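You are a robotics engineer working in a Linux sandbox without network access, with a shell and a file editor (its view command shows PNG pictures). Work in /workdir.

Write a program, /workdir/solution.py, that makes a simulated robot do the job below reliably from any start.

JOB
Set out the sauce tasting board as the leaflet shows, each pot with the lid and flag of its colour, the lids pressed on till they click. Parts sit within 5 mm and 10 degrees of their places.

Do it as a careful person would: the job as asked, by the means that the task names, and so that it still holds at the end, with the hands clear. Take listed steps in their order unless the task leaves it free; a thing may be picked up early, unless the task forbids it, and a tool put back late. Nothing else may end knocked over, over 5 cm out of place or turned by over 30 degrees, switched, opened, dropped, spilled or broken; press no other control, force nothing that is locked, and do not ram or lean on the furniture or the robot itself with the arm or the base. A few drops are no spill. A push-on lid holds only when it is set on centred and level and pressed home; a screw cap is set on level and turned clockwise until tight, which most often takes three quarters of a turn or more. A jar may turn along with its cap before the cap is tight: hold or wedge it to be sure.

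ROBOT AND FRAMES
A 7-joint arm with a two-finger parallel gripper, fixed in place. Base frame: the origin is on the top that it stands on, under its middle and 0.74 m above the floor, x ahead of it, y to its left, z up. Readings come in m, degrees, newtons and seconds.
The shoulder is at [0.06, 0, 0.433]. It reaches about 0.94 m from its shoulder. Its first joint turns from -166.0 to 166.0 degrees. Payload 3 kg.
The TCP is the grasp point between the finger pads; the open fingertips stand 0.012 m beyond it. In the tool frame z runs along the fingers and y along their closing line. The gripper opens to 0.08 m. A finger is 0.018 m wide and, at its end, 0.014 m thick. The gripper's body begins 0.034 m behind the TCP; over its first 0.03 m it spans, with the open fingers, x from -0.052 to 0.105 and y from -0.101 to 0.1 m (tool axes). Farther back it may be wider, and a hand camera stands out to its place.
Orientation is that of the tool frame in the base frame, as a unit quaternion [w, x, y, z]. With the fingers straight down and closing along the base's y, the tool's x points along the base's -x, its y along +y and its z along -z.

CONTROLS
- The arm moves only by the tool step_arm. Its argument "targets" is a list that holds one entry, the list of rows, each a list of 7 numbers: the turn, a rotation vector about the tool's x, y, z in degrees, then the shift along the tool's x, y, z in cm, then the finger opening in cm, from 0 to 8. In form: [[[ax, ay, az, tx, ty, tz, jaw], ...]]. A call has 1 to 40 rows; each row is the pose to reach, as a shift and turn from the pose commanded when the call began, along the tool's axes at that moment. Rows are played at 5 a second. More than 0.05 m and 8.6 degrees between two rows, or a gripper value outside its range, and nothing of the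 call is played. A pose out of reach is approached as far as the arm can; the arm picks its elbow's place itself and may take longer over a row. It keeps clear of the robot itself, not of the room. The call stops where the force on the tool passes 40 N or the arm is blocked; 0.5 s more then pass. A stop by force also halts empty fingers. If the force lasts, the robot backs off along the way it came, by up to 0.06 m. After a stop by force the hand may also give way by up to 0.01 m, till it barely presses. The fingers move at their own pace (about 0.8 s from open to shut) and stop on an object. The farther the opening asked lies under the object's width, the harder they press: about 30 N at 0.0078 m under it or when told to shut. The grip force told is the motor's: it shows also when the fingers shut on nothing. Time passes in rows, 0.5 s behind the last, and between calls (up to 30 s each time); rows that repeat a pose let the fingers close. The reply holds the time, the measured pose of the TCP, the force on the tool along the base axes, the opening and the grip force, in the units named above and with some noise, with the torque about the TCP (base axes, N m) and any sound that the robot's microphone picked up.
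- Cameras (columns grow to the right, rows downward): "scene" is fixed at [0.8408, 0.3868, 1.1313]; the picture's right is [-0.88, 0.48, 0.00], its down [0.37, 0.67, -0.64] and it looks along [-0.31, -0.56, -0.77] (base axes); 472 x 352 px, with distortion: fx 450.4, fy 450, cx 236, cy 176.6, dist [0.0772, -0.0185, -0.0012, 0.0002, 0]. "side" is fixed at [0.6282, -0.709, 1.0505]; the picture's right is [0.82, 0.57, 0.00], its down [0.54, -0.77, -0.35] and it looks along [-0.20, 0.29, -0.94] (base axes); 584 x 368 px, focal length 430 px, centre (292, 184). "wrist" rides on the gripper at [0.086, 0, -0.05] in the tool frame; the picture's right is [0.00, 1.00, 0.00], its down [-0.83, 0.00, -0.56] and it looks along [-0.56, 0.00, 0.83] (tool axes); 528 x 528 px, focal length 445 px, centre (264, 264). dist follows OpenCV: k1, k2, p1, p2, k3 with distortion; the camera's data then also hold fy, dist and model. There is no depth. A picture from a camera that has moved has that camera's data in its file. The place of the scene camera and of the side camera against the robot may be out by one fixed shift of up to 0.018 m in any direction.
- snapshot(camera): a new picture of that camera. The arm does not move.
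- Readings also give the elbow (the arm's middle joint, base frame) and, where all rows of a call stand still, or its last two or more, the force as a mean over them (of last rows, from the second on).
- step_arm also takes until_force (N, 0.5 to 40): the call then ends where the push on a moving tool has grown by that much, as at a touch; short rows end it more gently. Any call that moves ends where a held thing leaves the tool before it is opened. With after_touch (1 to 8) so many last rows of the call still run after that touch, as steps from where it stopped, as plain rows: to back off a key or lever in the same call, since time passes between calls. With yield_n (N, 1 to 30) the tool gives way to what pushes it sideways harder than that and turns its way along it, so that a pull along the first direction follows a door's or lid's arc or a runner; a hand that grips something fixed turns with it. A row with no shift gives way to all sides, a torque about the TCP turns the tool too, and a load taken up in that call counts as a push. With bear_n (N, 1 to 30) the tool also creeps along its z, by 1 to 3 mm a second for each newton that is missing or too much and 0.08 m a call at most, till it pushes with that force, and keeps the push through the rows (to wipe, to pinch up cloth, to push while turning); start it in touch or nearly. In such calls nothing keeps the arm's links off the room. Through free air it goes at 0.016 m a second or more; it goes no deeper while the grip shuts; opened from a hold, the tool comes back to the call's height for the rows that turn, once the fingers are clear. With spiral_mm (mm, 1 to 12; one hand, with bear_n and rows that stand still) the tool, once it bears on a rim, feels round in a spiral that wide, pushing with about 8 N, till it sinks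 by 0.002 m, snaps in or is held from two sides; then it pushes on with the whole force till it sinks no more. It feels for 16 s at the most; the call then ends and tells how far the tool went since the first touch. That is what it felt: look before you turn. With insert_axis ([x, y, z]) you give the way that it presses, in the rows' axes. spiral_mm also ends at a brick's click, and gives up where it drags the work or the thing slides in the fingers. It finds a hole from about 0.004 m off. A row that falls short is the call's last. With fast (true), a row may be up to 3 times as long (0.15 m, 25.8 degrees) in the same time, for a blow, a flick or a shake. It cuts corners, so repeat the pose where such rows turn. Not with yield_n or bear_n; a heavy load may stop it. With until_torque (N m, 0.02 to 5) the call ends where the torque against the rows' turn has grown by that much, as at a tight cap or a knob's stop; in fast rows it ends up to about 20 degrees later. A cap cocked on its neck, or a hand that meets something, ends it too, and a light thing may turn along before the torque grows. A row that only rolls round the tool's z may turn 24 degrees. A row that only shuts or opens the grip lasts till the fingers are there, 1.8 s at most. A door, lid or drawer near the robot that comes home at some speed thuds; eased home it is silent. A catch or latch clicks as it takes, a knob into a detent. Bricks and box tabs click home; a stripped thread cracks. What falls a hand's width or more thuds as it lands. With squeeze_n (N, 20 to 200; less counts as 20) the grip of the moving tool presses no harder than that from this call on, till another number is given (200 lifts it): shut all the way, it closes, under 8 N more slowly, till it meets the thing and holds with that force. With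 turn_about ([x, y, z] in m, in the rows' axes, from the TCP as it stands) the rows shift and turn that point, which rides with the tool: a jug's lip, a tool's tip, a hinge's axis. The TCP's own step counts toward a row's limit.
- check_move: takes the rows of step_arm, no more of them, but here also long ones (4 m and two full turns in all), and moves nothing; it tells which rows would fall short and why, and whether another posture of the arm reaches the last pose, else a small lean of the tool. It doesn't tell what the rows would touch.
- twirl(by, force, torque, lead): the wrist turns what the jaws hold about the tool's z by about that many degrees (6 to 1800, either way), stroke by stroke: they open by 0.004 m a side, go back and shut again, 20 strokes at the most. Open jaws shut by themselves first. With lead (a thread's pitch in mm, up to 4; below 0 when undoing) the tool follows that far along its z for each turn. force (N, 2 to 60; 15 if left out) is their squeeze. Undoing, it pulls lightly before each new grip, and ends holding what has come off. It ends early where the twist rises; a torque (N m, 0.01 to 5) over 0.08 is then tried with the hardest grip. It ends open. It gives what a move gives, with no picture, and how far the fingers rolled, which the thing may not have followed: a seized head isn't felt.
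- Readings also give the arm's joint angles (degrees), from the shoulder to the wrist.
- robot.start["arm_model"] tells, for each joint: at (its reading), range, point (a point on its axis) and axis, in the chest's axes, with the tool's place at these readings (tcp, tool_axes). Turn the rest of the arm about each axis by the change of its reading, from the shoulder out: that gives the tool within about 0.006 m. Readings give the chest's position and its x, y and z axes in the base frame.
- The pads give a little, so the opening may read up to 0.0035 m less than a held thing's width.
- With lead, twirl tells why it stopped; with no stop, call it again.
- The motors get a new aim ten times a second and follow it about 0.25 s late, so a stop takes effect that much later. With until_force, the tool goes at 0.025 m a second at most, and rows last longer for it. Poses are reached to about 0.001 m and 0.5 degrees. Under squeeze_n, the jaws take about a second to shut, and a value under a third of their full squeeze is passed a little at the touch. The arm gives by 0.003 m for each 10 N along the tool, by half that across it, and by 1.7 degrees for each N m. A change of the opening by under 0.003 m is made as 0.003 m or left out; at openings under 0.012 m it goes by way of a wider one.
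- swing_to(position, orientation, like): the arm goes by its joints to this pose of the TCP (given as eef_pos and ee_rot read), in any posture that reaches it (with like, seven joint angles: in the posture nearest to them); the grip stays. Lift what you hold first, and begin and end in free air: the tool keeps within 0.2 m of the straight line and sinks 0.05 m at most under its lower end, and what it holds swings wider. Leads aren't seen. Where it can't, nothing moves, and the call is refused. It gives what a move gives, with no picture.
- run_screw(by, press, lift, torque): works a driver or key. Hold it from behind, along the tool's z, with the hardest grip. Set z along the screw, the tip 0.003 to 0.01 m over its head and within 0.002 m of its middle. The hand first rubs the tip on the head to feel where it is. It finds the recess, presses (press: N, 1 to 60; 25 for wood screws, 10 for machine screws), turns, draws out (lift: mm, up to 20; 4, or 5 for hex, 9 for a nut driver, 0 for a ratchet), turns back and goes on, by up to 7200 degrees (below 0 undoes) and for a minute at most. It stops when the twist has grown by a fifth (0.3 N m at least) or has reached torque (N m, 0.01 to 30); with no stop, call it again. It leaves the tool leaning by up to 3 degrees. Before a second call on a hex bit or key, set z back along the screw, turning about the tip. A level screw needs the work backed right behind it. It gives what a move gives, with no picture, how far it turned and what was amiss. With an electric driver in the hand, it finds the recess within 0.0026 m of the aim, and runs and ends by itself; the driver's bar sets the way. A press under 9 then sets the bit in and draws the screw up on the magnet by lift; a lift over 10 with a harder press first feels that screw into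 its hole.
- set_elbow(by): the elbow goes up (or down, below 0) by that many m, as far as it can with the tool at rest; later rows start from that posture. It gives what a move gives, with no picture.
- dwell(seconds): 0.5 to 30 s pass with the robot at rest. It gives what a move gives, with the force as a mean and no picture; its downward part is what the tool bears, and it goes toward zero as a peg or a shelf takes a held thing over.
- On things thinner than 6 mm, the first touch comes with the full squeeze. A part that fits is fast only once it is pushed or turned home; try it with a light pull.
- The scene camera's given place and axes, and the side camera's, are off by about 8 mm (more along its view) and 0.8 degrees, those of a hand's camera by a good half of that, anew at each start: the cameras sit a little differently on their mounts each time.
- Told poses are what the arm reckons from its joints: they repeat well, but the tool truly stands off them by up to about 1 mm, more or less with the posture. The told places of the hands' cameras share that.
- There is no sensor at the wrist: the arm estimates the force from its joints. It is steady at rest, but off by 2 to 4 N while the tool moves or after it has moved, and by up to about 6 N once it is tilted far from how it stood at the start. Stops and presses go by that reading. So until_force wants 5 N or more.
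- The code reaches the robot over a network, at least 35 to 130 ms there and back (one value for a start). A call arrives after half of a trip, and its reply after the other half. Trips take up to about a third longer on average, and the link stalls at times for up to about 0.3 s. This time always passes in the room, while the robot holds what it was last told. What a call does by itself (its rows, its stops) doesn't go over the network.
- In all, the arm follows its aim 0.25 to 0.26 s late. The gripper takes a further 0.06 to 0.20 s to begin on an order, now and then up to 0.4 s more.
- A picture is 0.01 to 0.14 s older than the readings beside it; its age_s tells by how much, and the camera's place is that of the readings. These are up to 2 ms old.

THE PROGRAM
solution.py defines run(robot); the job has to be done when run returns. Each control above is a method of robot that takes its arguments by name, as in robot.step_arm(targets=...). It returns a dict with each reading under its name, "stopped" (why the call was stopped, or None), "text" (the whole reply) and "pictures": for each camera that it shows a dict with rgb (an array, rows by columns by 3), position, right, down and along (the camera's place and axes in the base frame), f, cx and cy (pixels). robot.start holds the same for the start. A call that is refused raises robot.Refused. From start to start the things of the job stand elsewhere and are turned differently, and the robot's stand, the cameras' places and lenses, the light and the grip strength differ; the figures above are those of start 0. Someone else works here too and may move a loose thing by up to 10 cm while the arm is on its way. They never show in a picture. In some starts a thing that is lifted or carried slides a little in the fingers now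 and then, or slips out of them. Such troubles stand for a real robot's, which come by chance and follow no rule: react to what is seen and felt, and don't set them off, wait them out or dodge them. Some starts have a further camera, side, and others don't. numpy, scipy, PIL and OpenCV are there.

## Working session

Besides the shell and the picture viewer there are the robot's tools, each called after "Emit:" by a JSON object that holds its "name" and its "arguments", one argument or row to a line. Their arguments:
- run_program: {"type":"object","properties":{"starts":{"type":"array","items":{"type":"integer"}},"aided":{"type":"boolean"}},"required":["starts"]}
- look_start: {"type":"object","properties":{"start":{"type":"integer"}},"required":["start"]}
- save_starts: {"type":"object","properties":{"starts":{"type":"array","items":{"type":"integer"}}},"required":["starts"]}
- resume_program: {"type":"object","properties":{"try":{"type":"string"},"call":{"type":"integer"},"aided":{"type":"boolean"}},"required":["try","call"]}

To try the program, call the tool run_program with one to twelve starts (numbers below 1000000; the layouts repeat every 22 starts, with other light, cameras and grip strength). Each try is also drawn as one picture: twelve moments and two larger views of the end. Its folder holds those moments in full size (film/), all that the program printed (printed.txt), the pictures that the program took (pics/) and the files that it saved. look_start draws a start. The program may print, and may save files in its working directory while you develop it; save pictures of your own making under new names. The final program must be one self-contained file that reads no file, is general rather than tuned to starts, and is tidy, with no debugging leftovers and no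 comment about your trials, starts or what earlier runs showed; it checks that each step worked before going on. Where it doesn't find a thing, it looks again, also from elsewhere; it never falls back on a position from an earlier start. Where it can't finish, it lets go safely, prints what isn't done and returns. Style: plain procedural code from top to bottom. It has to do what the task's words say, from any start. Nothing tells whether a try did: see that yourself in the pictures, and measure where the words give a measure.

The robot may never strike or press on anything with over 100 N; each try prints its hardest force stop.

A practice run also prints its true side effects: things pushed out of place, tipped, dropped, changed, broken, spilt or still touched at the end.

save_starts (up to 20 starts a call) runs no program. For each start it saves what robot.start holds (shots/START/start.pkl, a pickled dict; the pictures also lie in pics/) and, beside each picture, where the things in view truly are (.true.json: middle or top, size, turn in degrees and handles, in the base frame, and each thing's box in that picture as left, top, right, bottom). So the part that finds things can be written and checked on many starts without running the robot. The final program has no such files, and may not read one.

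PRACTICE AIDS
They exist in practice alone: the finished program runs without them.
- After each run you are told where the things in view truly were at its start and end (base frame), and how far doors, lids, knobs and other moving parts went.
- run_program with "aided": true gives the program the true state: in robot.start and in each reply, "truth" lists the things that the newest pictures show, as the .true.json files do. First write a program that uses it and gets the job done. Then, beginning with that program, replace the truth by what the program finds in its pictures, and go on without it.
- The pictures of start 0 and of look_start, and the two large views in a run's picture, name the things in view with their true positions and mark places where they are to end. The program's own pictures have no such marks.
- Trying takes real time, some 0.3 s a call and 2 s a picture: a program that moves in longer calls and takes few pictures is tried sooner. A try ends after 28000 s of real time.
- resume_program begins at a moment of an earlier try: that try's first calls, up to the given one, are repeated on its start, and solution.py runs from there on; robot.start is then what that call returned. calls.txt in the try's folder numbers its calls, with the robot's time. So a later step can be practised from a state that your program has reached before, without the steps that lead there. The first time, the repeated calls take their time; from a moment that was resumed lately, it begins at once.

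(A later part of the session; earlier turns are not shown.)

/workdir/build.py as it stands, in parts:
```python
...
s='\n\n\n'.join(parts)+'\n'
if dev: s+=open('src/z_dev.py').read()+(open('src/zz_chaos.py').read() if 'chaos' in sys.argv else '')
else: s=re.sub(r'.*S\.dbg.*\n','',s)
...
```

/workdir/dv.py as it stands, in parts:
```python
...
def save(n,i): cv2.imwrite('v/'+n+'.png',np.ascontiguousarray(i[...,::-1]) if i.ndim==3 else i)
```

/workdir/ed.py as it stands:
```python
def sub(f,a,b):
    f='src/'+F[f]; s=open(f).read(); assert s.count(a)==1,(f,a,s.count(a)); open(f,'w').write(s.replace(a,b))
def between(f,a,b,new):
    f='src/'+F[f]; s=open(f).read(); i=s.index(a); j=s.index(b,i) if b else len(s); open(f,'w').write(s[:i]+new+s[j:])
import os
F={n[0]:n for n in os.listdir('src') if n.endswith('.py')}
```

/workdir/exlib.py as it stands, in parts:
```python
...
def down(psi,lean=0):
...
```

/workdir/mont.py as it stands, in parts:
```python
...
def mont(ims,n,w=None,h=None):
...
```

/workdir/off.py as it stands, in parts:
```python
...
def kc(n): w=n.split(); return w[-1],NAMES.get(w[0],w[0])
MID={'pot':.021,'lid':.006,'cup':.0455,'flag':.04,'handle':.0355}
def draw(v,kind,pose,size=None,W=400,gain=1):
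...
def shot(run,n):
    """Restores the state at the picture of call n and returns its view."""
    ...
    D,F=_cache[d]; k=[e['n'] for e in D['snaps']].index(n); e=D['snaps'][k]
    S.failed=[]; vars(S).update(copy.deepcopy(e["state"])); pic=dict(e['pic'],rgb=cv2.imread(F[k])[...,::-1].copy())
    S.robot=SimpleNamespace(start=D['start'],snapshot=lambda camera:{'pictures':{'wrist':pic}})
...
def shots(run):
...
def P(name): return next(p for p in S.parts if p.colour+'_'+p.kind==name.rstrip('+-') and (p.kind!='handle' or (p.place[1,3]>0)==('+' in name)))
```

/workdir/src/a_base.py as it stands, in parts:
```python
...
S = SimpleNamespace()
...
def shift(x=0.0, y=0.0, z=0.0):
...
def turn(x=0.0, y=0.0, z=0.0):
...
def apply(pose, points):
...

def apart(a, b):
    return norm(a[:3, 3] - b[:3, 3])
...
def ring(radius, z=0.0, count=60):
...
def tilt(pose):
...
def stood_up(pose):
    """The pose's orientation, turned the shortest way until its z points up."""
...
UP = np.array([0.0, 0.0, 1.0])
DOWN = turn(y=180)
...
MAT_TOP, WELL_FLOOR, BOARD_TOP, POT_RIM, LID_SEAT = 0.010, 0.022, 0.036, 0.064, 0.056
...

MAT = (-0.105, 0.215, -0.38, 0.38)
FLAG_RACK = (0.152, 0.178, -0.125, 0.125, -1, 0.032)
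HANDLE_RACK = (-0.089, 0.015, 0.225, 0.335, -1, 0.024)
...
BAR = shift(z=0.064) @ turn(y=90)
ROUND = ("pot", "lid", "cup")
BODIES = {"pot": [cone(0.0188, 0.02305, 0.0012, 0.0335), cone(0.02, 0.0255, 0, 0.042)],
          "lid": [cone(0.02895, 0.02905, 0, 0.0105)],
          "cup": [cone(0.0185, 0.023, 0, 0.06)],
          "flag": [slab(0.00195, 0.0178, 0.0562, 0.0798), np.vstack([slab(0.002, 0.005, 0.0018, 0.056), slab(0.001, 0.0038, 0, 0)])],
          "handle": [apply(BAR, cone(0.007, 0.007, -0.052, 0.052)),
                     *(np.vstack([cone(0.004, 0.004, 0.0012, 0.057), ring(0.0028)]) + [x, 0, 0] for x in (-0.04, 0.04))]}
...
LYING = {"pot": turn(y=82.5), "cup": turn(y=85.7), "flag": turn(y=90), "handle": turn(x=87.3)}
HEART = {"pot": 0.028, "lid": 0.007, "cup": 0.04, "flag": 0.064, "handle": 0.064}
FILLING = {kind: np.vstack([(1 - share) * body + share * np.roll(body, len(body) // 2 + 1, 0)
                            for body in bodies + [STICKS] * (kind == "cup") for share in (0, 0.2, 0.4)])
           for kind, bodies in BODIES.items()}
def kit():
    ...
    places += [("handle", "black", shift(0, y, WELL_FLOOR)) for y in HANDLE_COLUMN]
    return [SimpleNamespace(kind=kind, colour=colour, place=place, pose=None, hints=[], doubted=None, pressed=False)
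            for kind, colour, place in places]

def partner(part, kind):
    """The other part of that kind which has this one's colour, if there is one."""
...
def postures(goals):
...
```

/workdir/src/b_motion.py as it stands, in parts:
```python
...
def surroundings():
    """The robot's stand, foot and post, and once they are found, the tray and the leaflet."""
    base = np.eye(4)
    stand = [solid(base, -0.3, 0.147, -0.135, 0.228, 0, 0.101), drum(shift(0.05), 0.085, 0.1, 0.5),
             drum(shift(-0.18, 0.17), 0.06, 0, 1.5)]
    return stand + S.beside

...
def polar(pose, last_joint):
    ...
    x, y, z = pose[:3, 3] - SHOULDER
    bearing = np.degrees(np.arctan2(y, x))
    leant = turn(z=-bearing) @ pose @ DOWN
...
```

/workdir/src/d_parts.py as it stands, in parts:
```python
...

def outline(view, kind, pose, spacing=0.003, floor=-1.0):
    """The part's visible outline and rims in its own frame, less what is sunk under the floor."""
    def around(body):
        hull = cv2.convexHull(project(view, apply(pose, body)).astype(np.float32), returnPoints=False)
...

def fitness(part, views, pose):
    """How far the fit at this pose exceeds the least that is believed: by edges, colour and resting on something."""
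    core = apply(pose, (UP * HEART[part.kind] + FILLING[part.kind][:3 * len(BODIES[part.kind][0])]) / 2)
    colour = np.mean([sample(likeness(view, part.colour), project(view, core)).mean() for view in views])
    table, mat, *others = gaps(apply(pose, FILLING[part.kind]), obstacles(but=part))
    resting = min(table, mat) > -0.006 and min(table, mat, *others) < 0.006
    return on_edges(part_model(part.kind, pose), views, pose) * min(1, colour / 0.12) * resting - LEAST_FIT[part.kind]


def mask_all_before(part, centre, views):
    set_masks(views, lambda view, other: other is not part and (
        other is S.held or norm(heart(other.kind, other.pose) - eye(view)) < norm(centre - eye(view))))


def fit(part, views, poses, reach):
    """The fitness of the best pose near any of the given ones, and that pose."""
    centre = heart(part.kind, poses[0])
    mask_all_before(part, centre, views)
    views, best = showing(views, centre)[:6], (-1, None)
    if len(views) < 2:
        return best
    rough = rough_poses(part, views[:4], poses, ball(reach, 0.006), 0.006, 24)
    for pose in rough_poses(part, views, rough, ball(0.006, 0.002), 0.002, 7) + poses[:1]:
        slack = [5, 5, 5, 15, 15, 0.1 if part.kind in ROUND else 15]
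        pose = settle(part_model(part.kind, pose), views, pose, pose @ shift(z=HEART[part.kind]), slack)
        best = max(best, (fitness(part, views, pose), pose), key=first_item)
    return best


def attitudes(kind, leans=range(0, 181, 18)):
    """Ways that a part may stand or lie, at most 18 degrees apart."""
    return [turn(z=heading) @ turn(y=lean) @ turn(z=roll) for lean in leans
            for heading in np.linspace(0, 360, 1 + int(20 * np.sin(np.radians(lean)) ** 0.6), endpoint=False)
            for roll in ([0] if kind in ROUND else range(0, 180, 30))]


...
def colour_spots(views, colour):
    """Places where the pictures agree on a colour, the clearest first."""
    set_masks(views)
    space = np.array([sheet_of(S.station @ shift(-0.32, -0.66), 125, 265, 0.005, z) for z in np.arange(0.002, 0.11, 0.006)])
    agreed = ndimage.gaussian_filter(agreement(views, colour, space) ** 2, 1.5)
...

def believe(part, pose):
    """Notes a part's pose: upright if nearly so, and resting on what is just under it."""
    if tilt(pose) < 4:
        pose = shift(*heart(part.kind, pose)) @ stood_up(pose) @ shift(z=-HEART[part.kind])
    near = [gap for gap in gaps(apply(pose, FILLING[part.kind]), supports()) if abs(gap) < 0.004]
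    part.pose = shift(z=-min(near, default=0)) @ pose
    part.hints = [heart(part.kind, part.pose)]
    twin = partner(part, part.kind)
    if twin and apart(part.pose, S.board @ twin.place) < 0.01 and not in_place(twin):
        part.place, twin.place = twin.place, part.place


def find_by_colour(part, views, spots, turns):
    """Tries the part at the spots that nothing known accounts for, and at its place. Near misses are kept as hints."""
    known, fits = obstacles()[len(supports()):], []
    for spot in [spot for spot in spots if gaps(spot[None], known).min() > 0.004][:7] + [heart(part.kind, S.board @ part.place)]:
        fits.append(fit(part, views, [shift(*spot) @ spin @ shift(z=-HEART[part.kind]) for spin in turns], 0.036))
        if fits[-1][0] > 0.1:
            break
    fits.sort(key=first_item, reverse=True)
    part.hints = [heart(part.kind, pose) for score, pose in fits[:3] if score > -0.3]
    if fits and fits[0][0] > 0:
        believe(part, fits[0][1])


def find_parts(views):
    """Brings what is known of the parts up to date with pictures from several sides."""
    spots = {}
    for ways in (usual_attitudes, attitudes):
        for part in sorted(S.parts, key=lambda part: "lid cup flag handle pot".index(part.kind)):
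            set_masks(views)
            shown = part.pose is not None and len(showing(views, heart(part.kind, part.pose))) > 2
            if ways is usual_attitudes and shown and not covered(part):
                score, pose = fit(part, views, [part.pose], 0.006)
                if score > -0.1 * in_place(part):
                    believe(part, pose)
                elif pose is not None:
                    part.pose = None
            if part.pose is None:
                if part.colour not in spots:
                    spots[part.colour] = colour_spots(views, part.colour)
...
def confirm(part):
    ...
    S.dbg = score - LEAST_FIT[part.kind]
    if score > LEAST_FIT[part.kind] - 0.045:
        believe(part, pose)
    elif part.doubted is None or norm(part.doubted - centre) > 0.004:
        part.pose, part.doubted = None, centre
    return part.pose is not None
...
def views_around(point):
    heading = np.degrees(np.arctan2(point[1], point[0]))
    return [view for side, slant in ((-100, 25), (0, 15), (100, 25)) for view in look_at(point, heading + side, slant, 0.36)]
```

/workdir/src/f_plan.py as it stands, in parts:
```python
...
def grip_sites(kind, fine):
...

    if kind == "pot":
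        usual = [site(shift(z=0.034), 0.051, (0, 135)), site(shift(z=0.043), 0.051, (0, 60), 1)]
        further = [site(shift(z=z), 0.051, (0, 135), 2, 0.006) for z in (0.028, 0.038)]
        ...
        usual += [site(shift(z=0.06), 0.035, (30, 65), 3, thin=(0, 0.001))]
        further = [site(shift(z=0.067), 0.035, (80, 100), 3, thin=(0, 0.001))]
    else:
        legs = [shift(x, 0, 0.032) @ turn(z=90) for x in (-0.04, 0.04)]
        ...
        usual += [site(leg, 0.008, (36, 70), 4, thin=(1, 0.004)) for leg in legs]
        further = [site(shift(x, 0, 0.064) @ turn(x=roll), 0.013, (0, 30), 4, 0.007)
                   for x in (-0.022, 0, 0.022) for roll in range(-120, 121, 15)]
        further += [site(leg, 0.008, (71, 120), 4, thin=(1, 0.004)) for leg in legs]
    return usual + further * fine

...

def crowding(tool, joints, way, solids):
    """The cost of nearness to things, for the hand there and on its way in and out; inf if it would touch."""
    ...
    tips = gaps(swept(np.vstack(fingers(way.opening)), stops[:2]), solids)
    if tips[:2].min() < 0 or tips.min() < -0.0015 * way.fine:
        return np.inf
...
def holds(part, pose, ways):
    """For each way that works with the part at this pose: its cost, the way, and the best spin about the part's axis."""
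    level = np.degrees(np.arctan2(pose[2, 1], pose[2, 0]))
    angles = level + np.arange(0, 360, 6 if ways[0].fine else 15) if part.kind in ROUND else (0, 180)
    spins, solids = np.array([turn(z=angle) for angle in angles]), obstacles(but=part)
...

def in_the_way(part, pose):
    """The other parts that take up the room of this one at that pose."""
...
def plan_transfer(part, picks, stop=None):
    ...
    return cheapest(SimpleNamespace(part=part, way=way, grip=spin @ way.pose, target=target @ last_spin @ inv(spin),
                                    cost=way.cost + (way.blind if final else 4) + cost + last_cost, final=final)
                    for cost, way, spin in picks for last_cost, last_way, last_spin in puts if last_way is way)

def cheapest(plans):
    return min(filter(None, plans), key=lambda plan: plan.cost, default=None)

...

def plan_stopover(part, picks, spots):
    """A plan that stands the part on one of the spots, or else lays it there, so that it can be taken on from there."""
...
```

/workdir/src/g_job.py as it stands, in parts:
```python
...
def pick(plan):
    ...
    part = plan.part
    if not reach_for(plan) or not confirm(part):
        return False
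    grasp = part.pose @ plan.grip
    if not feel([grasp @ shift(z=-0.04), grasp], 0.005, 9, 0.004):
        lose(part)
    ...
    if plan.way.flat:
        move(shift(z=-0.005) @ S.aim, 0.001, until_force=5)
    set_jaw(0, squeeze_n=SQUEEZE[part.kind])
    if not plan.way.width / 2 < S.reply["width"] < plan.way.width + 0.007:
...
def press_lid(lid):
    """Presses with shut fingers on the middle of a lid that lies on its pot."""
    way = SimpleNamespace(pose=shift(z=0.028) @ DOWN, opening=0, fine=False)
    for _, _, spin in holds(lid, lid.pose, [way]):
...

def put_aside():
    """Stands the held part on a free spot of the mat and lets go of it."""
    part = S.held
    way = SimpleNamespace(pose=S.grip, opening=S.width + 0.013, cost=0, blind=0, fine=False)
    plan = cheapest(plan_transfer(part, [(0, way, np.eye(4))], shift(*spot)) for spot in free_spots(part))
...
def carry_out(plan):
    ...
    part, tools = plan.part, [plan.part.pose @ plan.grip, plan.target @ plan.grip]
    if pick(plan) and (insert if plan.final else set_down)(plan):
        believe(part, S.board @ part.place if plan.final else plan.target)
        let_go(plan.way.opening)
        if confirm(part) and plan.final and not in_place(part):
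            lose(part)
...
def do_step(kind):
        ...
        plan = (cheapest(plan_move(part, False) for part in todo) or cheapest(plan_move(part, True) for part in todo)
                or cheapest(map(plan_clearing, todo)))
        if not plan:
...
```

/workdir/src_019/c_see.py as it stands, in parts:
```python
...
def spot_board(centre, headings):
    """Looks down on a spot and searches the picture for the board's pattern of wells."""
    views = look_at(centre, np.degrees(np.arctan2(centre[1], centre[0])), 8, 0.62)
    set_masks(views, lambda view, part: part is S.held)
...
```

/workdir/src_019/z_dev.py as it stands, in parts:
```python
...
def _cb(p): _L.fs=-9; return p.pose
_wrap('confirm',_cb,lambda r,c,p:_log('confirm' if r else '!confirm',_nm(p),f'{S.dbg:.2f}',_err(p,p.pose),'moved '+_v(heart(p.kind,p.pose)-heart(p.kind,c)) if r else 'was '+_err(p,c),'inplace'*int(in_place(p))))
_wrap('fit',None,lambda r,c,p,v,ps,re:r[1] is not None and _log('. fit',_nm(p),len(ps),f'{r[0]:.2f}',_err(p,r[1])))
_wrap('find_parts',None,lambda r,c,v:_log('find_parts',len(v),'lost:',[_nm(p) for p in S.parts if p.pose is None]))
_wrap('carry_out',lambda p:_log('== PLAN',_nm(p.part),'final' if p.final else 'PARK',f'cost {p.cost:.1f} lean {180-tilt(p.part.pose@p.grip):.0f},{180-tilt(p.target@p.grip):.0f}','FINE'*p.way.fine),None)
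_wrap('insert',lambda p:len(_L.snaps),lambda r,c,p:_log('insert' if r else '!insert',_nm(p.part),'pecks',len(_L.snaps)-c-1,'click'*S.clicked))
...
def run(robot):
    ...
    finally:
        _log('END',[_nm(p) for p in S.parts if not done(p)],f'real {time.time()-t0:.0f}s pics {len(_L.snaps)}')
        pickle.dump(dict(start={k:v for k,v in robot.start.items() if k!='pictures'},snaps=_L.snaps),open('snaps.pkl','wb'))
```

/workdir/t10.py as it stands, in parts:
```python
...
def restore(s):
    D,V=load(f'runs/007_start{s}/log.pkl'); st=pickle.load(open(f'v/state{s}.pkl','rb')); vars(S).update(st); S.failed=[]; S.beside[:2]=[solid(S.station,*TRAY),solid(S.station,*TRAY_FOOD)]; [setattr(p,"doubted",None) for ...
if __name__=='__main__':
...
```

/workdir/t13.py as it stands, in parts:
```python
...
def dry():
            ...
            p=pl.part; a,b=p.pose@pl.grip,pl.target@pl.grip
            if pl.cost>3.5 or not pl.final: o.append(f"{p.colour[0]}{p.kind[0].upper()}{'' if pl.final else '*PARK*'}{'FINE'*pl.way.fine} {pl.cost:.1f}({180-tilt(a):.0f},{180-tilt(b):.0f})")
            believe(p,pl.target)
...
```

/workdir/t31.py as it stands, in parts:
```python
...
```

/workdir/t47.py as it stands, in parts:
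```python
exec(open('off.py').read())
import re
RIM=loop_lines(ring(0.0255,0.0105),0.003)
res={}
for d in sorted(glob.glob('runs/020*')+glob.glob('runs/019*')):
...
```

View /workdir/v/a.png

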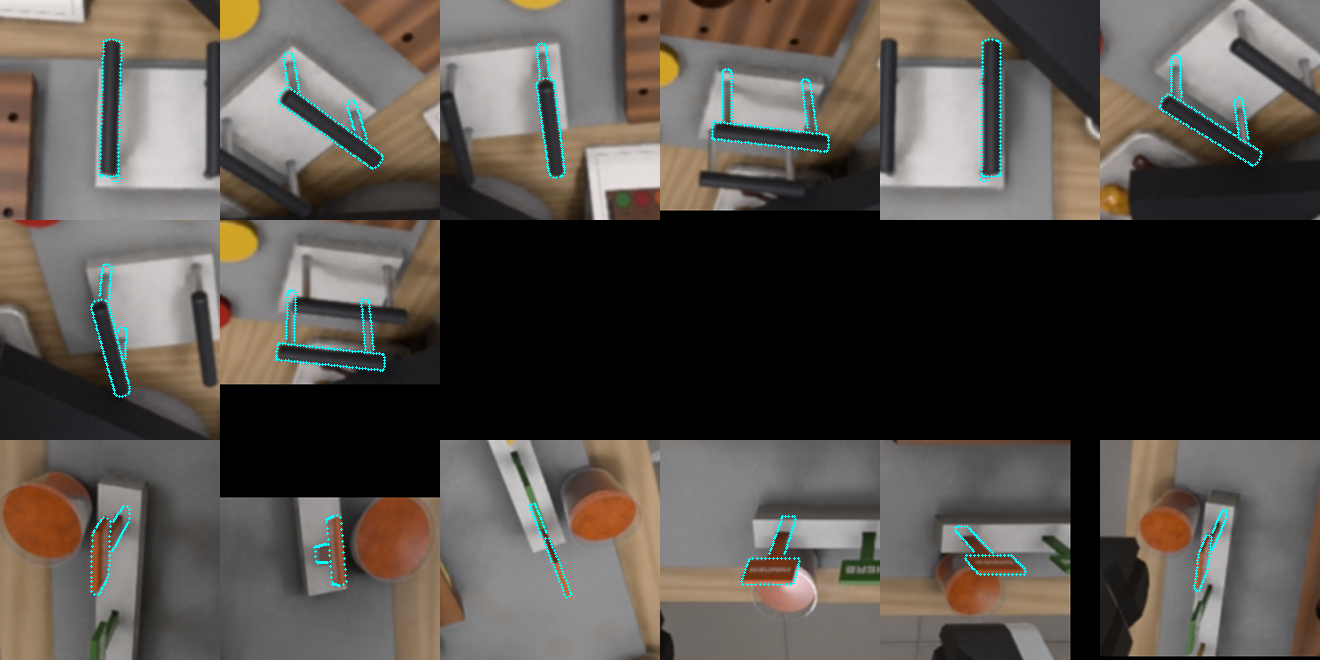

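```bash
cd /workdir && cat > t49.py <<'E'
exec(open('off.py').read())
fit0=fit; ims=[]
def fit(part,views,poses,reach):
    r=fit0(part,views,poses,reach)
    if r[0]>-.08 and part.kind==KIND:
        W=showing(views,heart(part.kind,r[1]))[:6]; pose=r[1]
        core=apply(pose,(UP*HEART[part.kind]+FILLING[part.kind][:3*len(BODIES[part.kind][0])])/2)
        T=[t for v in views for t in v.truth if kc(t['name'])==(part.kind,part.colour)]; m=apply(pose,UP*MID[part.kind]); t=min(T,key=lambda t:norm(t['centre']-m),default=dict(centre=m*0,tilt=0))
        if len(poses)>1 or norm(m-t['centre'])>.004:
            print('  ',part.colour,len(poses),f'{r[0]:.2f} tilt {tilt(pose):.0f}/{t["tilt"]} err',((m-t['centre'])*1e3).round(),'col',np.array([sample(likeness(v,part.colour),project(v,core)).mean() for v in W]))
            ims.append(draw(W[0],part.kind,pose,W=200))
    return r
for a in sys.argv[1:]:
    run,n,nm,cnt=a.split(':'); run=run.replace('_','_start'); N=[e['n'] for e in shots(run)]; k=max(i for i in range(len(N)) if N[i]<=int(n))
    V=[shot(run,x) for x in N[k-int(cnt)+1:k+1]]; p=P(nm); p.pose=None; KIND=p.kind; print(a); t0=time.time()
    S.parts=[q for q in S.parts if q.pose is not None or q.kind==KIND or k<11]
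    find_parts(V); print('  ->',[(q.pose is not None and (heart(q.kind,q.pose)*1e3).round()) for q in S.parts if (q.kind,q.colour)==(p.kind,p.colour)],f'{time.time()-t0:.0f}s')
save('a',mont(ims,6))
E
python3 t49.py 020_50:480:black_handle-:9 020_63:554:black_handle-:3 020_55:828:black_handle+:3 020_61:440:black_handle-:3 020_51:480:black_handle+:3 020_59:443:black_handle-:3
```

```text
020_50:480:black_handle-:9
   black 894 0.04 tilt 110/162 err [-11. -14. -17.] col [0.84 0.77 0.54 0.82 0.62 0.54]
   black 894 -0.07 tilt 163/162 err [104. -78. -12.] col [0.69 0.63 0.   0.19 0.51 0.04]
  -> [array([ 313., -343.,   43.]), array([ 237., -120.,   74.])] 69s
020_63:554:black_handle-:3
   black 894 -0.00 tilt 164/120 err [14. 10. 15.] col [0.86 0.57 0.82]
   black 894 0.03 tilt 141/0 err [14. 28.  7.] col [0.19 0.38]
  -> [array([ 307., -182.,   46.]), array([ 276., -205.,   86.])] 21s
020_55:828:black_handle+:3
   black 894 0.11 tilt 161/118 err [ 115. -109.   20.] col [0.   0.06 0.22]
  -> [array([427., 115.,  17.]), array([559.,  36.,  26.])] 25s
020_61:440:black_handle-:3
   black 894 0.12 tilt 98/87 err [-1. -2.  6.] col [1.   0.95 0.97]
  -> [array([ 360., -117.,   19.]), array([ 325., -201.,   87.])] 9s
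020_51:480:black_handle+:3
   black 894 0.06 tilt 93/85 err [-1. -0.  5.] col [0.7  0.97 1.  ]
   black 894 0.06 tilt 93/85 err [-1. -0.  5.] col [0.7  0.97 1.  ]
   black 894 0.07 tilt 97/85 err [-0. -1.  3.] col [0.48 0.97 1.  ]
   black 894 -0.00 tilt 58/85 err [  2.  -4. -12.] col [0.7  0.97 1.  ]
  -> [array([ 276., -516.,   87.]), array([ 272., -212.,   39.])] 54s
020_59:443:black_handle-:3
   black 894 0.11 tilt 108/110 err [-1.  1. -6.] col [0.97 0.84 1.  ]
  -> [array([ 306., -109.,   12.]), array([ 275., -204.,   86.])] 9s
```

View /workdir/v/a.png

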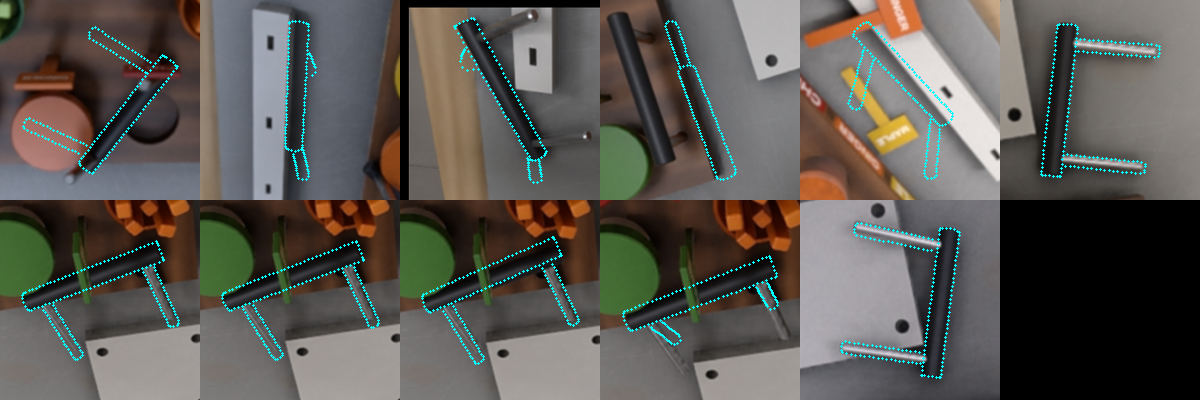

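```bash
cd /workdir && python3 t31.py 020_57:red_lid >/dev/null; cat > t50.py <<'E'
exec(open('t14.py').read())
run,n,nm=sys.argv[1].split(':'); run=run.replace('_','_start')
n=max(e['n'] for e in shots(run) if e['n']<=int(n)); v=shot(run,n); p=P(nm); print(apply(inv(S.station),heart(p.kind,p.pose))); why(p,p.pose,True)
E
python3 t50.py 020_57:222:red_lid
python3 - <<'E'
exec(open('ed.py').read())
# ---- finder
sub('a','''hints=[], doubted=None, pressed=False)
            for kind''','''hints=[], doubted=None,
                            pressed=False, upside_down=False) for kind''')
sub('a','''MAT = (-0.105''','''STAND = (-0.3, 0.147, -0.135, 0.228, 0, 0.101)
MAT = (-0.105''')
sub('b','''    base = np.eye(4)
    stand = [solid(base, -0.3, 0.147, -0.135, 0.228, 0, 0.101), drum(shift(0.05), 0.085, 0.1, 0.5),
             drum(shift(-0.18, 0.17), 0.06, 0, 1.5)]
    return stand + S.beside''','''    return [solid(np.eye(4), *STAND), drum(shift(0.05), 0.085, 0.1, 0.5), drum(shift(-0.18, 0.17), 0.06, 0, 1.5)] + S.beside''')
sub('d','''min(1, colour / 0.12) * resting''','''min(1, colour / (0.55 if part.kind == "handle" else 0.12)) * resting''') if 0 else None
between('d','def fitness(','def mask_all_before','''def fitness(part, views, pose):
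    """How far the fit at this pose exceeds the least that is believed: by edges, colour and resting on something."""
    core = apply(pose, (UP * HEART[part.kind] + FILLING[part.kind][:3 * len(BODIES[part.kind][0])]) / 2)
    colour = np.mean([sample(likeness(view, part.colour), project(view, core)).mean() for view in views])
    coloured = min(1, colour / (0.55 if part.kind == "handle" else 0.12))
    table, mat, *others = gaps(apply(pose, FILLING[part.kind]), obstacles(but=part))
    resting = min(table, mat) > -0.006 and min(table, mat, *others) < 0.006
    twin = partner(part, part.kind)
    taken = twin and twin.pose is not None and norm(heart(twin.kind, twin.pose) - heart(part.kind, pose)) < 0.012
    return on_edges(part_model(part.kind, pose), views, pose) * coloured * resting * (not taken) - LEAST_FIT[part.kind]


def rolled(pose, angles):
    """A handle's pose turned about its bar."""
    return [pose @ BAR @ turn(z=angle) @ inv(BAR) for angle in angles]


''')
between('d','def fit(part','def attitudes(','''def fit(part, views, poses, reach):
    """The fitness of the best pose near any of the given ones, and that pose."""
    centre = heart(part.kind, poses[0])
    mask_all_before(part, centre, views)
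    views, slack = showing(views, centre)[:6], [5, 5, 5, 15, 15, 0.1 if part.kind in ROUND else 15]
    if len(views) < 2:
        return -1, None

    def best_of(starts):
        settled = [settle(part_model(part.kind, pose), views, pose, pose @ shift(z=HEART[part.kind]), slack) for pose in starts]
        return max(((fitness(part, views, pose), pose) for pose in settled), key=first_item)

    rough = rough_poses(part, views[:4], poses, ball(reach, 0.006), 0.006, 24)
    best = best_of(rough_poses(part, views, rough, ball(0.006, 0.002), 0.002, 7) + poses[:1])
    if part.kind == "handle" and best[0] > -0.15:
        others = rough_poses(part, views, rolled(best[1], range(0, 360, 4)), ball(0.002, 0.002), 0.002, 5)
        best = max(best, best_of(others), key=first_item)
    return best


''')
sub('d','''    """Places where the pictures agree on a colour, the clearest first."""
    set_masks(views)
''','''    """Places beside the known parts where the pictures agree on a colour, the clearest first."""
    set_masks(views, lambda view, part: True)
''')
between('d','def believe(','def find_parts','''def believe(part, pose):
    """Notes a part's pose: upright if nearly so, and resting on what is just under it."""
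    if tilt(pose) < 4:
        pose = shift(*heart(part.kind, pose)) @ stood_up(pose) @ shift(z=-HEART[part.kind])
    if part.kind == "handle" and tilt(pose) > 60:
        legs, solids = FILLING["handle"][3 * len(BODIES["handle"][0]):], obstacles(but=part)
        pose = min((other for other in rolled(pose, range(-15, 16)) if gaps(apply(other, legs), solids).min() > -0.0005),
                   key=tilt, default=pose)
    near = [gap for gap in gaps(apply(pose, FILLING[part.kind]), supports()) if abs(gap) < 0.004]
    part.pose = shift(z=-min(near, default=0)) @ pose
    part.hints = [heart(part.kind, part.pose)]


def swap_places(part):
    twin = partner(part, part.kind)
    part.place, twin.place = twin.place, part.place


def rack_spots(kind):
    """Points all along the rack that is made for this kind of part."""
    if kind in ROUND:
        return []
    x0, x1, y0, y1, _, _ = FLAG_RACK if kind == "flag" else HANDLE_RACK
    return [apply(S.station, [(x0 + x1) / 2, y, MAT_TOP + HEART[kind]]) for y in np.arange(y0 + 0.02, y1, 0.07)]


def find_by_colour(part, views, spots, turns):
    """Tries the part at the spots that nothing known accounts for, in its rack and at its place.

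    Near misses are kept as hints.
    """
    known, fits, twin = obstacles()[len(supports()):], [], partner(part, part.kind)
    spots, racked = ([spot for spot in some if gaps(spot[None], known).min() > 0.004] for some in (spots, rack_spots(part.kind)))
    for spot in spots[:7] + racked * (len(turns) == 1) + [heart(part.kind, S.board @ part.place)]:
        fits.append(fit(part, views, [shift(*spot) @ spin @ shift(z=-HEART[part.kind]) for spin in turns], 0.036))
        if fits[-1][0] > 0.1:
            break
    fits.sort(key=first_item, reverse=True)
    part.hints = [heart(part.kind, pose) for score, pose in fits[:3] if score > -0.3]
    if fits[0][0] > 0:
        believe(part, fits[0][1])
        if twin and apart(part.pose, S.board @ twin.place) < 0.01:
            swap_places(part)


''')
sub('d','''    spots = {}
    for ways in (usual_attitudes, attitudes):
''','''    for ways in (usual_attitudes, attitudes):
        spots = {}
''')
sub('d','''    if score > LEAST_FIT[part.kind] - 0.045:
        believe(part, pose)
''','''    if score > LEAST_FIT[part.kind] - 0.045:
        believe(part, pose)
        part.upside_down = part.kind == "lid" and on_edges(lambda view, at: HOLLOW, views, pose) > 0.33
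''')
sub('d','''

def outline(view''','''
# The inner rim that shows on top of a lid that lies upside down.
HOLLOW = loop_lines(ring(0.0255, 0.011), 0.003)


def outline(view''')
sub('d','''    if tilt(pose) < 4:
        pose = shift(*heart''','''    if part.kind == "lid" and tilt(pose) > 90:
        pose = pose @ shift(z=0.0105) @ DOWN
    if tilt(pose) < 4:
        pose = shift(*heart''')
# ---- planner
sub('f','''        further = [site(shift(z=0.067), 0.035, (80, 100), 3, thin=(0, 0.001))]
''','')
sub('f','''        further = [site(shift(x, 0, 0.064) @ turn(x=roll), 0.013, (0, 30), 4, 0.007)
                   for x in (-0.022, 0, 0.022) for roll in range(-120, 121, 15)]
        further += [site(leg, 0.008, (71, 120), 4, thin=(1, 0.004)) for leg in legs]
''','')
sub('f','''    if kind == "pot":
        usual''','''    further = []
    if kind == "pot":
        usual''')
sub('f','''def crowding(''','''# Stretches that a fallen part can be taken by: the middle, the axis that they run along, and their thicknesses in mm.
LIMBS = {"flag": [((0, 0, z), 2, (4, 10, 0)) for z in (0.012, 0.027, 0.042)] + [((0, 0, 0.068), 2, (4, 35, 0))]
         + [((0, y, 0.068), 1, (4, 0, 24)) for y in (-0.017, 0.017)],
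         "handle": [((x, 0, 0.064), 0, (0, 13, 13)) for x in (-0.022, 0, 0.022)]
         + [((x, 0, z), 2, (8, 8, 0)) for x in (-0.04, 0.04) for z in (0.015, 0.04)]}


def ways_from_above(part):
    """Rough grips across each limb of a fallen part, also askew, as the closing fingers turn it square."""
    ways = []
    for middle, axis, sizes in LIMBS[part.kind]:
        pivot = inv(part.pose) @ shift(*apply(part.pose, middle)) @ turn(z=bearing_of(part.pose[:3, axis]))
        width = np.abs(pivot[:3, 1]) @ sizes / 1000
        for side, skew, lean, back in product((0, 180), (0, -18, 18, -36, 36), (0, -12, 12, -24, 24), (0.008, 0.0115)):
            ways.append(SimpleNamespace(pose=pivot @ turn(z=side + skew) @ DOWN @ turn(y=lean) @ shift(z=-back - abs(lean) / 6000),
                                        width=width, opening=width * (1 + abs(skew) / 180) + 0.009 + abs(skew) / 3000,
                                        cost=4 + abs(skew) / 12, blind=np.inf, fine=True, flat=True))
    return ways


def crowding(''')
sub('f','''    if tips[:2].min() < 0 or tips.min() < -0.0015 * way.fine:''','''    if tips[:2].min() < -0.0015 * way.flat or tips.min() < -0.0015 * (way.fine or way.flat):''')
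sub('f','''def in_the_way(''','''def fallen(part):
    return part.kind in LIMBS and tilt(part.pose) > 15


def picks_for(part, fine):
    """The holds on the part where it is now; fine adds the less usual ones."""
    rough = holds(part, part.pose, ways_from_above(part)) if fine and fallen(part) else []
    return holds(part, part.pose, ways_to_grip(part.kind, fine)) + sorted(rough, key=lambda hold: hold[0] + hold[1].cost)[:12]


def in_the_way(''')
sub('f','''    return min(filter(None, plans), key=lambda plan: plan.cost, default=None)''','''    return min((plan for plan in plans if plan and plan.cost < np.inf), key=lambda plan: plan.cost, default=None)''')
between('f','def plan_stopover(',None,'''def resting_at(spot, kind, attitude):
    points = apply(attitude, FILLING[kind])
    return shift(*spot - [*(points.min(0) + points.max(0))[:2] / 2, points[:, 2].min()]) @ attitude


def plan_stopover(part, picks, spots):
    """A plan that stands the part on one of the spots, or else lays it there, so that it can be taken on from there."""
    upright, ways = [np.eye(4)] * (part.kind in ROUND), ways_to_grip(part.kind, False)
    lies = fallen(part) or part.kind in LYING and tilt(part.pose) > 40
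    lying = [turn(z=heading) @ LYING[part.kind] for heading in range(0, 360, 30) if lies]
    plans = []
    for attitudes in (upright, lying):
        for spot in spots:
            for attitude in attitudes:
                stop = carried = resting_at(spot, part.kind, attitude)
                if fallen(part):
                    heading = bearing_of(stop[:3, 2]) - bearing_of(part.pose[:3, 2])
                    carried = resting_at(spot + 0.005 * UP, part.kind, turn(z=heading) @ part.pose)
                clear = gaps(apply(stop, FILLING[part.kind]), obstacles(but=part)[2:]).min() > 0.004
                plan = clear and plan_transfer(part, picks, carried)
                later = holds(part, stop, ways) if plan else []
                standing = later and upright and attitudes is lying and plan_transfer(part, later, shift(*spot))
                onward = cheapest([plan_transfer(part, later), standing])
                if onward:
                    plan.cost += onward.cost
                    plans.append(plan)
            if plans and attitudes is lying:
                break
        if plans:
            break
    return cheapest(plans)


def tipping(way):
    """Tool poses that roll a held lid over its edge on the mat, so that it turns in the fingers and ends about the origin."""
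    held = shift(z=-0.0053) @ way.pose
    lean = np.degrees(np.arcsin(held[2, 0]))
    sense, tipped = (1, 55 - lean) if lean < 12 else (-1, 30 + lean)
    poses = []
    for angle in np.linspace(tipped, 168, 24):
        radius = np.interp(angle, [tipped, 120], [0.03, 0.028])
        middle = shift(-sense * (0.029 + radius * np.cos(np.radians(angle))), 0, max(radius * np.sin(np.radians(angle)), 0.013))
        poses.append(middle @ turn(y=sense * np.interp(angle, [110, 150], [tipped, abs(lean - 12)])) @ held)
    return poses if tipped > 65 else []


def plan_turning(lid, picks):
    """A plan that turns an upside-down lid over on a free spot."""
    plans = []
    for cost, way, spin in picks:
        steps = [SimpleNamespace(**{**vars(way), "pose": pose}) for pose in tipping(way)]
        for spot in free_spots(lid) * bool(steps):
            for last_cost, _, heading in holds(lid, shift(*spot), steps[:1]):
                target = shift(*spot) @ heading
                if gaps(swept(hand(way.opening), [target @ step.pose for step in steps]), obstacles(but=lid)[2:]).min() > 0.005:
                    plans.append(SimpleNamespace(part=lid, way=way, grip=spin @ way.pose, target=target,
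                                                 cost=way.cost + cost + last_cost + 4, put=turn_over))
    return cheapest(plans)


def plan_move(part, fine):
    """A plan that takes the part to its place, or a step nearer to it; None if there is none."""
    picks = picks_for(part, fine)
    direct = plan_turning(part, picks) if part.upside_down else plan_transfer(part, picks)
    if direct and (direct.cost < 8 or part.upside_down) or not picks:
        return direct
    return cheapest([direct, plan_stopover(part, picks, free_spots(part))])


def plan_swap(part):
    """For a handle that can only be put into the other one's place: a plan that takes the other one to its own."""
    twin = partner(part, part.kind)
    if not twin or twin.pose is None:
        return None
    swap_places(part)
    present, twin.pose = twin.pose, S.board @ twin.place
    helps = plan_move(part, True)
    twin.pose = present
    plan = helps and plan_move(twin, False)
    if not plan:
        swap_places(part)
    return plan


def plan_clearing(part):
    """A plan that sets aside the nearest loose part that keeps the hand from this one or from its place."""
    centre = heart(part.kind, part.pose)
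    loose = [(norm(heart(other.kind, other.pose) - [centre, heart(part.kind, S.board @ part.place)], axis=1).min(), other)
             for other in S.parts if other is not part and other.pose is not None and not in_place(other)]
    for away, other in sorted(loose, key=first_item):
        plan = away < 0.14 and plan_stopover(other, picks_for(other, fallen(other)), free_spots(other, centre))
        if plan:
            return plan
    return None
''')
sub('f','+ cost + last_cost, final=final)','+ cost + last_cost,\n                                    put=insert if final else set_down)')
sub('a','import re\n','import re\nfrom itertools import product\n')
sub('a','''def apart(a, b):''','''def bearing_of(vector):
    return np.degrees(np.arctan2(vector[1], vector[0]))


def apart(a, b):''')
sub('b','bearing = np.degrees(np.arctan2(y, x))','bearing = bearing_of([x, y])')
sub('c','np.degrees(np.arctan2(centre[1], centre[0]))','bearing_of(centre)')
sub('d','''    heading = np.degrees(np.arctan2(point[1], point[0]))
''','''    heading = bearing_of(point)
''')
sub('f','''    level = np.degrees(np.arctan2(pose[2, 1], pose[2, 0]))
    angles = level + np''','''    angles = bearing_of(pose[2]) + np''')
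# ---- job
sub('g','''    if not reach_for(plan) or not confirm(part):
        return False
    grasp = part.pose @ plan.grip
    if not feel([grasp @ shift(z=-0.04), grasp], 0.005, 9, 0.004):''','''    if not reach_for(plan) or not confirm(part) or plan.put is (insert if part.upside_down else turn_over):
        return False
    grasp = part.pose @ plan.grip
    if not feel([grasp @ shift(z=-0.04), shift(z=0.003 * plan.way.flat) @ grasp], 0.005, 9, 0.004):''')
sub('g','move(shift(z=-0.005) @ S.aim, 0.001, until_force=5)','move(shift(z=-0.009) @ S.aim, 0.001, until_force=5)')
sub('g','squeeze_n=SQUEEZE[part.kind])','squeeze_n=20 if plan.put is turn_over else SQUEEZE[part.kind])')
sub('g','''def put_aside():''','''def turn_over(plan):
    """Stands the held lid on its edge and rolls it over. True if it is still held then."""
    path = [plan.target @ pose for pose in tipping(plan.way)]
    if travel(shift(z=0.03) @ path[0]) and feel([shift(z=0.008) @ path[0], shift(z=-0.008) @ path[0]], 0.002, 6, 0.014):
        play(in_rows([S.aim] + path[1:], 0.003))
    return S.held is plan.part


def put_aside():''')
sub('g','opening=0, fine=False)','opening=0, fine=False, flat=False)')
sub('g','blind=0, fine=False)','blind=0, fine=False, flat=False)')
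sub('g','''    if pick(plan) and (insert if plan.final else set_down)(plan):
        believe(part, S.board @ part.place if plan.final else plan.target)''','''    if pick(plan) and plan.put(plan):
        believe(part, S.board @ part.place if plan.put is insert else plan.target)''')
sub('g','if confirm(part) and plan.final and not','if confirm(part) and plan.put is insert and not')
sub('g','''                or cheapest(map(plan_clearing, todo)))''','''                or next(filter(None, map(plan_swap, todo)), None) or cheapest(map(plan_clearing, todo)))''')
s=open('src/z_dev.py').read().replace("'final' if p.final else 'PARK'","'final' if p.put is insert else 'PARK'+'FLIP'*(p.put is turn_over)").replace("'inplace'*int(in_place(p))","'inplace'*int(in_place(p)),'UPSIDE'*int(p.upside_down)"); open('src/z_dev.py','w').write(s)
s=open('t13.py').read().replace("pl.final","(pl.put is insert)"); open('t13.py','w').write(s)
s=open('t10.py').read().replace('[setattr(p,"doubted",None) for p in S.parts]','[vars(p).update(doubted=None,upside_down=False) for p in S.parts]'); open('t10.py','w').write(s)
s=open('off.py').read().replace('pic=dict(e[','[vars(p).setdefault("upside_down",False) for p in S.parts]; pic=dict(e['); open('off.py','w').write(s)
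E
cat > t51.py <<'E'
exec(open('t14.py').read())
for a in sys.argv[1:]:
    run,nm,*n=a.split(':'); run=run.replace('_','_start'); n=max(e['n'] for e in shots(run) if e['n']<=int(n[0] if n else 9999)); v=shot(run,n); S.failed=[]; p=P(nm); believe(p,p.pose); p.upside_down=p.kind=='lid'; t0=time.time(); o=[]
    for k in range(4):
        pl=plan_move(p,False) or plan_move(p,True) or plan_swap(p) or plan_clearing(p)
        if not pl: o.append('NONE picks %d'%len(picks_for(p,True))); break
        q=pl.part; o.append(f"{q.colour[0]+q.kind} {pl.put.__name__}{'FINE'*pl.way.fine} w{pl.way.width*1e3:.0f}/{pl.way.opening*1e3:.0f} c{pl.cost:.1f}({180-tilt(q.pose@pl.grip):.0f},{180-tilt(pl.target@pl.grip):.0f})")
        t=pl.target
        if fallen(q) and pl.put is set_down: t=resting_at(np.r_[apply(t,UP*.04)[:2],.01],q.kind,turn(z=bearing_of(t[:3,2])-bearing_of(LYING[q.kind][:3,2]))@LYING[q.kind])
        believe(q,t)
        if pl.put is turn_over: q.upside_down=False
        if in_place(p): break
    print(a,' | '.join(o),f'{time.time()-t0:.0f}s')
E
python3 t51.py 020_44:orange_flag 020_48:yellow_flag 020_57:green_flag 020_61:red_flag 020_52:red_flag 020_62:yellow_flag 020_55:yellow_flag 020_55:orange_flag 020_51:black_handle+ 020_57:black_handle+ 020_59:black_handle- 020_52:yellow_lid:214 020_55:orange_lid:218 020_62:orange_lid:249 020_62:orange_lid:327 020_57:red_lid:222
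```

```text
[0.12 0.12 0.02]
 unreachable 70 reachable 530
  way17 b6 spin18 lean6 strain0.0 tips mat 5 palm rflag -1
  way9 b24 spin5 lean24 strain0.0 tips mat 3 palm rflag -1
  way3 b12 spin18 lean12 strain0.0 tips mat 3 palm rflag -1
  way16 b12 spin18 lean12 strain0.0 tips mat 5 palm rflag -1
020_44:orange_flag NONE picks 12 8s
020_48:yellow_flag yflag set_downFINE w24/33 c27.6(24,24) | yflag insert w35/48 c17.1(54,36) 5s
020_57:green_flag NONE picks 12 9s
020_61:red_flag NONE picks 12 7s
020_52:red_flag rflag set_down w4/17 c15.8(40,40) | rflag insert w35/48 c9.1(54,36) 2s
020_62:yellow_flag NONE picks 0 2sTraceback (most recent call last):
  File "/workdir/t51.py", line 5, in <module>
    pl=plan_move(p,False) or plan_move(p,True) or plan_swap(p) or plan_clearing(p)
                                                                  ~~~~~~~~~~~~~^^^
  File "src/f_plan.py", line 250, in plan_clearing
    plan = away < 0.14 and plan_stopover(other, picks_for(other, fallen(other)), free_spots(other, centre))
                                                ~~~~~~~~~^^^^^^^^^^^^^^^^^^^^^^
  File "src/f_plan.py", line 124, in picks_for
    return holds(part, part.pose, ways_to_grip(part.kind, fine)) + sorted(rough, key=lambda hold: hold[0] + hold[1].cost)[:12]
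                                  ~~~~~~~~~~~~^^^^^^^^^^^^^^^^^
  File "src/f_plan.py", line 38, in ways_to_grip
    for site in grip_sites(kind, fine):
                ~~~~~~~~~~^^^^^^^^^^^^
  File "src/f_plan.py", line 29, in grip_sites
    return usual + further * fine
                   ~~~~~~~~^~~~~~
TypeError: can't multiply sequence by non-int of type 'numpy.bool'
```

```bash
cd /workdir && python3 - <<'E'
exec(open('ed.py').read())
sub('f','return usual + further * fine','return usual + further if fine else usual')
s=open('t51.py').read().replace("t0=time.time(); o=[]","t0=time.time(); o=[]\n    if p.kind=='flag': S.parts=[q for q in S.parts if q.kind not in('cup','handle')]"); open('t51.py','w').write(s)
E
python3 t51.py 020_44:orange_flag 020_48:yellow_flag 020_57:green_flag 020_61:red_flag 020_52:red_flag 020_62:yellow_flag 020_55:yellow_flag 020_55:orange_flag 020_51:black_handle+ 020_57:black_handle+ 020_59:black_handle- 020_52:yellow_lid:214 020_55:orange_lid:218 020_62:orange_lid:249 020_62:orange_lid:327 020_57:red_lid:222
```

```text
020_44:orange_flag oflag set_downFINE w35/44 c17.2(0,0) | oflag insert w35/48 c9.0(54,36) 4s
020_48:yellow_flag yflag set_downFINE w24/33 c19.3(24,24) | yflag insert w35/48 c8.8(54,36) 4s
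020_57:green_flag NONE picks 12 9s
020_61:red_flag NONE picks 12 7s
020_52:red_flag rflag set_down w4/17 c15.8(40,40) | rflag insert w35/48 c9.1(54,36) 2s
020_62:yellow_flag NONE picks 0 2s
020_55:yellow_flag yflag set_downFINE w24/33 c18.1(12,12) | yflag insert w35/48 c8.9(54,36) 4s
020_55:orange_flag oflag insertFINE w35/48 c16.7(37,54) 12s
020_51:black_handle+ NONE picks 12 15s
020_57:black_handle+ bhandle insert w13/26 c6.7(6,6) | bhandle set_down w8/21 c18.7(27,27) | bhandle insert w8/21 c7.6(51,36) 20s
020_59:black_handle- bhandle set_downFINE w8/17 c17.1(24,24) | bhandle insert w8/21 c7.6(51,36) 3s
020_52:yellow_lid:214 ylid turn_overFINE w58/67 c10.6(6,18) | ylid insert w58/71 c0.0(0,0) 6s
020_55:orange_lid:218 olid turn_over w58/71 c8.7(24,24) | olid insert w58/71 c0.0(0,0) 1s
020_62:orange_lid:249 olid turn_overFINE w58/67 c10.2(6,18) | olid insert w58/71 c0.0(0,0) 8s
020_62:orange_lid:327 olid turn_over w58/71 c6.3(12,12) | olid insert w58/71 c0.0(0,0) 1s
020_57:red_lid:222 NONE picks 0 9s
```

```bash
cd /workdir && python3 - <<'E'
exec(open('ed.py').read())
between('f','def plan_swap(','def plan_clearing','''def plan_swap(part):
    """For a fallen handle that can only be put into the other one's place: the first step of letting them change places."""
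    twin = partner(part, part.kind)
    if not twin or twin.pose is None or not fallen(part):
        return None
    swap_places(part)
    present, twin.pose = twin.pose, None
    aside = plan_stopover(part, picks_for(part, True), free_spots(part))
    twin.pose = present
    if not aside:
        swap_places(part)
    return aside and (plan_move(twin, False) or aside)


''')
E
cat > t52.py <<'E'
exec(open('t14.py').read())
for a in sys.argv[1:]:
    run,nm=a.split(':'); run=run.replace('_','_start'); v=shot(run,shots(run)[-1]['n']); p=P(nm); S.parts=[q for q in S.parts if q.kind not in('cup','handle')]; N=names(p); sol=obstacles(but=p)
    for w in ways_to_grip('flag',True):
      for s in (0,180):
        t=S.board@p.place@turn(z=s)@w.pose
        if not w.flat or t[2,0]<-.6: continue
        j,st=postures([t]); b=gaps(apply(t,PALM),sol); f=gaps(apply(t,np.vstack(fingers(w.opening))),sol); print(t[:3,2].round(2),'cam',t[2,0].round(2),st.round(1),postures([t@shift(z=-.06)])[1].round(1),N[b.argmin()],round(b.min()*1e3),N[f.argmin()],round(f.min()*1e3),round(crowding(t,j[0],w,sol),1))
E
python3 t52.py 020_57:green_flag 020_61:red_flag
```

```text
[ 0.59 -0.   -0.81] cam -0.59 [0.7] [inf] rflag 26 rflag 15 0
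[-0.59 -0.   -0.81] cam -0.59 [inf] [0.4] glid 18 rflag 16 0
[ 0.5  -0.   -0.87] cam -0.5 [0.7] [inf] rflag 28 rflag 15 0
[-0.5  -0.   -0.87] cam -0.5 [inf] [0.6] glid 25 rflag 16 0
[-0.5  -0.   -0.87] cam 0.5 [0.] [0.] rflag 31 rflag 16 0
[ 0.5  -0.   -0.87] cam 0.5 [inf] [inf] rflag 28 rflag 15 0
[-0.59 -0.   -0.81] cam 0.59 [0.] [0.] glid 30 rflag 16 0
[ 0.59 -0.   -0.81] cam 0.59 [inf] [0.] rflag 26 rflag 15 0
[-0.67  0.   -0.74] cam 0.67 [0.] [0.] glid 21 glid 14 0
[ 0.67 -0.   -0.74] cam 0.67 [inf] [0.] rflag 26 rflag 16 0.0
[-0.74  0.   -0.67] cam 0.74 [0.] [0.] glid 11 glid 14 0.5
[ 0.74 -0.   -0.67] cam 0.74 [inf] [0.] leaf 6 rflag 16 inf
[-0.81  0.   -0.59] cam 0.81 [0.] [0.] glid 2 glid 13 3.8
[ 0.81 -0.   -0.59] cam 0.81 [inf] [0.] leaf -20 rflag 16 inf
[-0.87  0.   -0.5 ] cam 0.87 [0.] [0.] glid -4 glid 12 inf
[ 0.87 -0.   -0.5 ] cam 0.87 [inf] [0.1] leaf -41 rflag 16 inf
[ 0.59 -0.   -0.81] cam -0.59 [0.3] [inf] gflag 28 gflag 14 0
[-0.59 -0.   -0.81] cam -0.59 [inf] [inf] rlid 19 gflag 15 0
[ 0.5  -0.   -0.87] cam -0.5 [0.2] [inf] gflag 29 gflag 15 0
[-0.5  -0.   -0.87] cam -0.5 [inf] [inf] rlid 26 gflag 15 0
[-0.5  -0.   -0.87] cam 0.5 [0.] [0.] gflag 33 gflag 15 0
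[ 0.5  -0.   -0.87] cam 0.5 [inf] [0.1] gflag 29 gflag 15 0
[-0.59 -0.   -0.81] cam 0.59 [0.] [0.] oflag 30 gflag 15 0
[ 0.59 -0.   -0.81] cam 0.59 [inf] [0.1] gflag 28 gflag 14 0
[-0.67  0.   -0.74] cam 0.67 [0.] [0.] rlid 21 rlid 14 0
[ 0.67 -0.   -0.74] cam 0.67 [inf] [0.1] gflag 27 gflag 15 0
[-0.74  0.   -0.67] cam 0.74 [0.] [0.] rlid 12 rlid 14 0.4
[ 0.74 -0.   -0.67] cam 0.74 [inf] [0.1] leaf 23 gflag 15 2.3
[-0.81  0.   -0.59] cam 0.81 [0.] [0.] rlid 3 rlid 13 3.5
[ 0.81 -0.   -0.59] cam 0.81 [inf] [0.1] leaf -3 gflag 15 inf
[-0.87  0.   -0.5 ] cam 0.87 [0.] [0.] rlid -4 rlid 12 inf
[ 0.87 -0.   -0.5 ] cam 0.87 [inf] [0.1] leaf -27 gflag 15 inf
```

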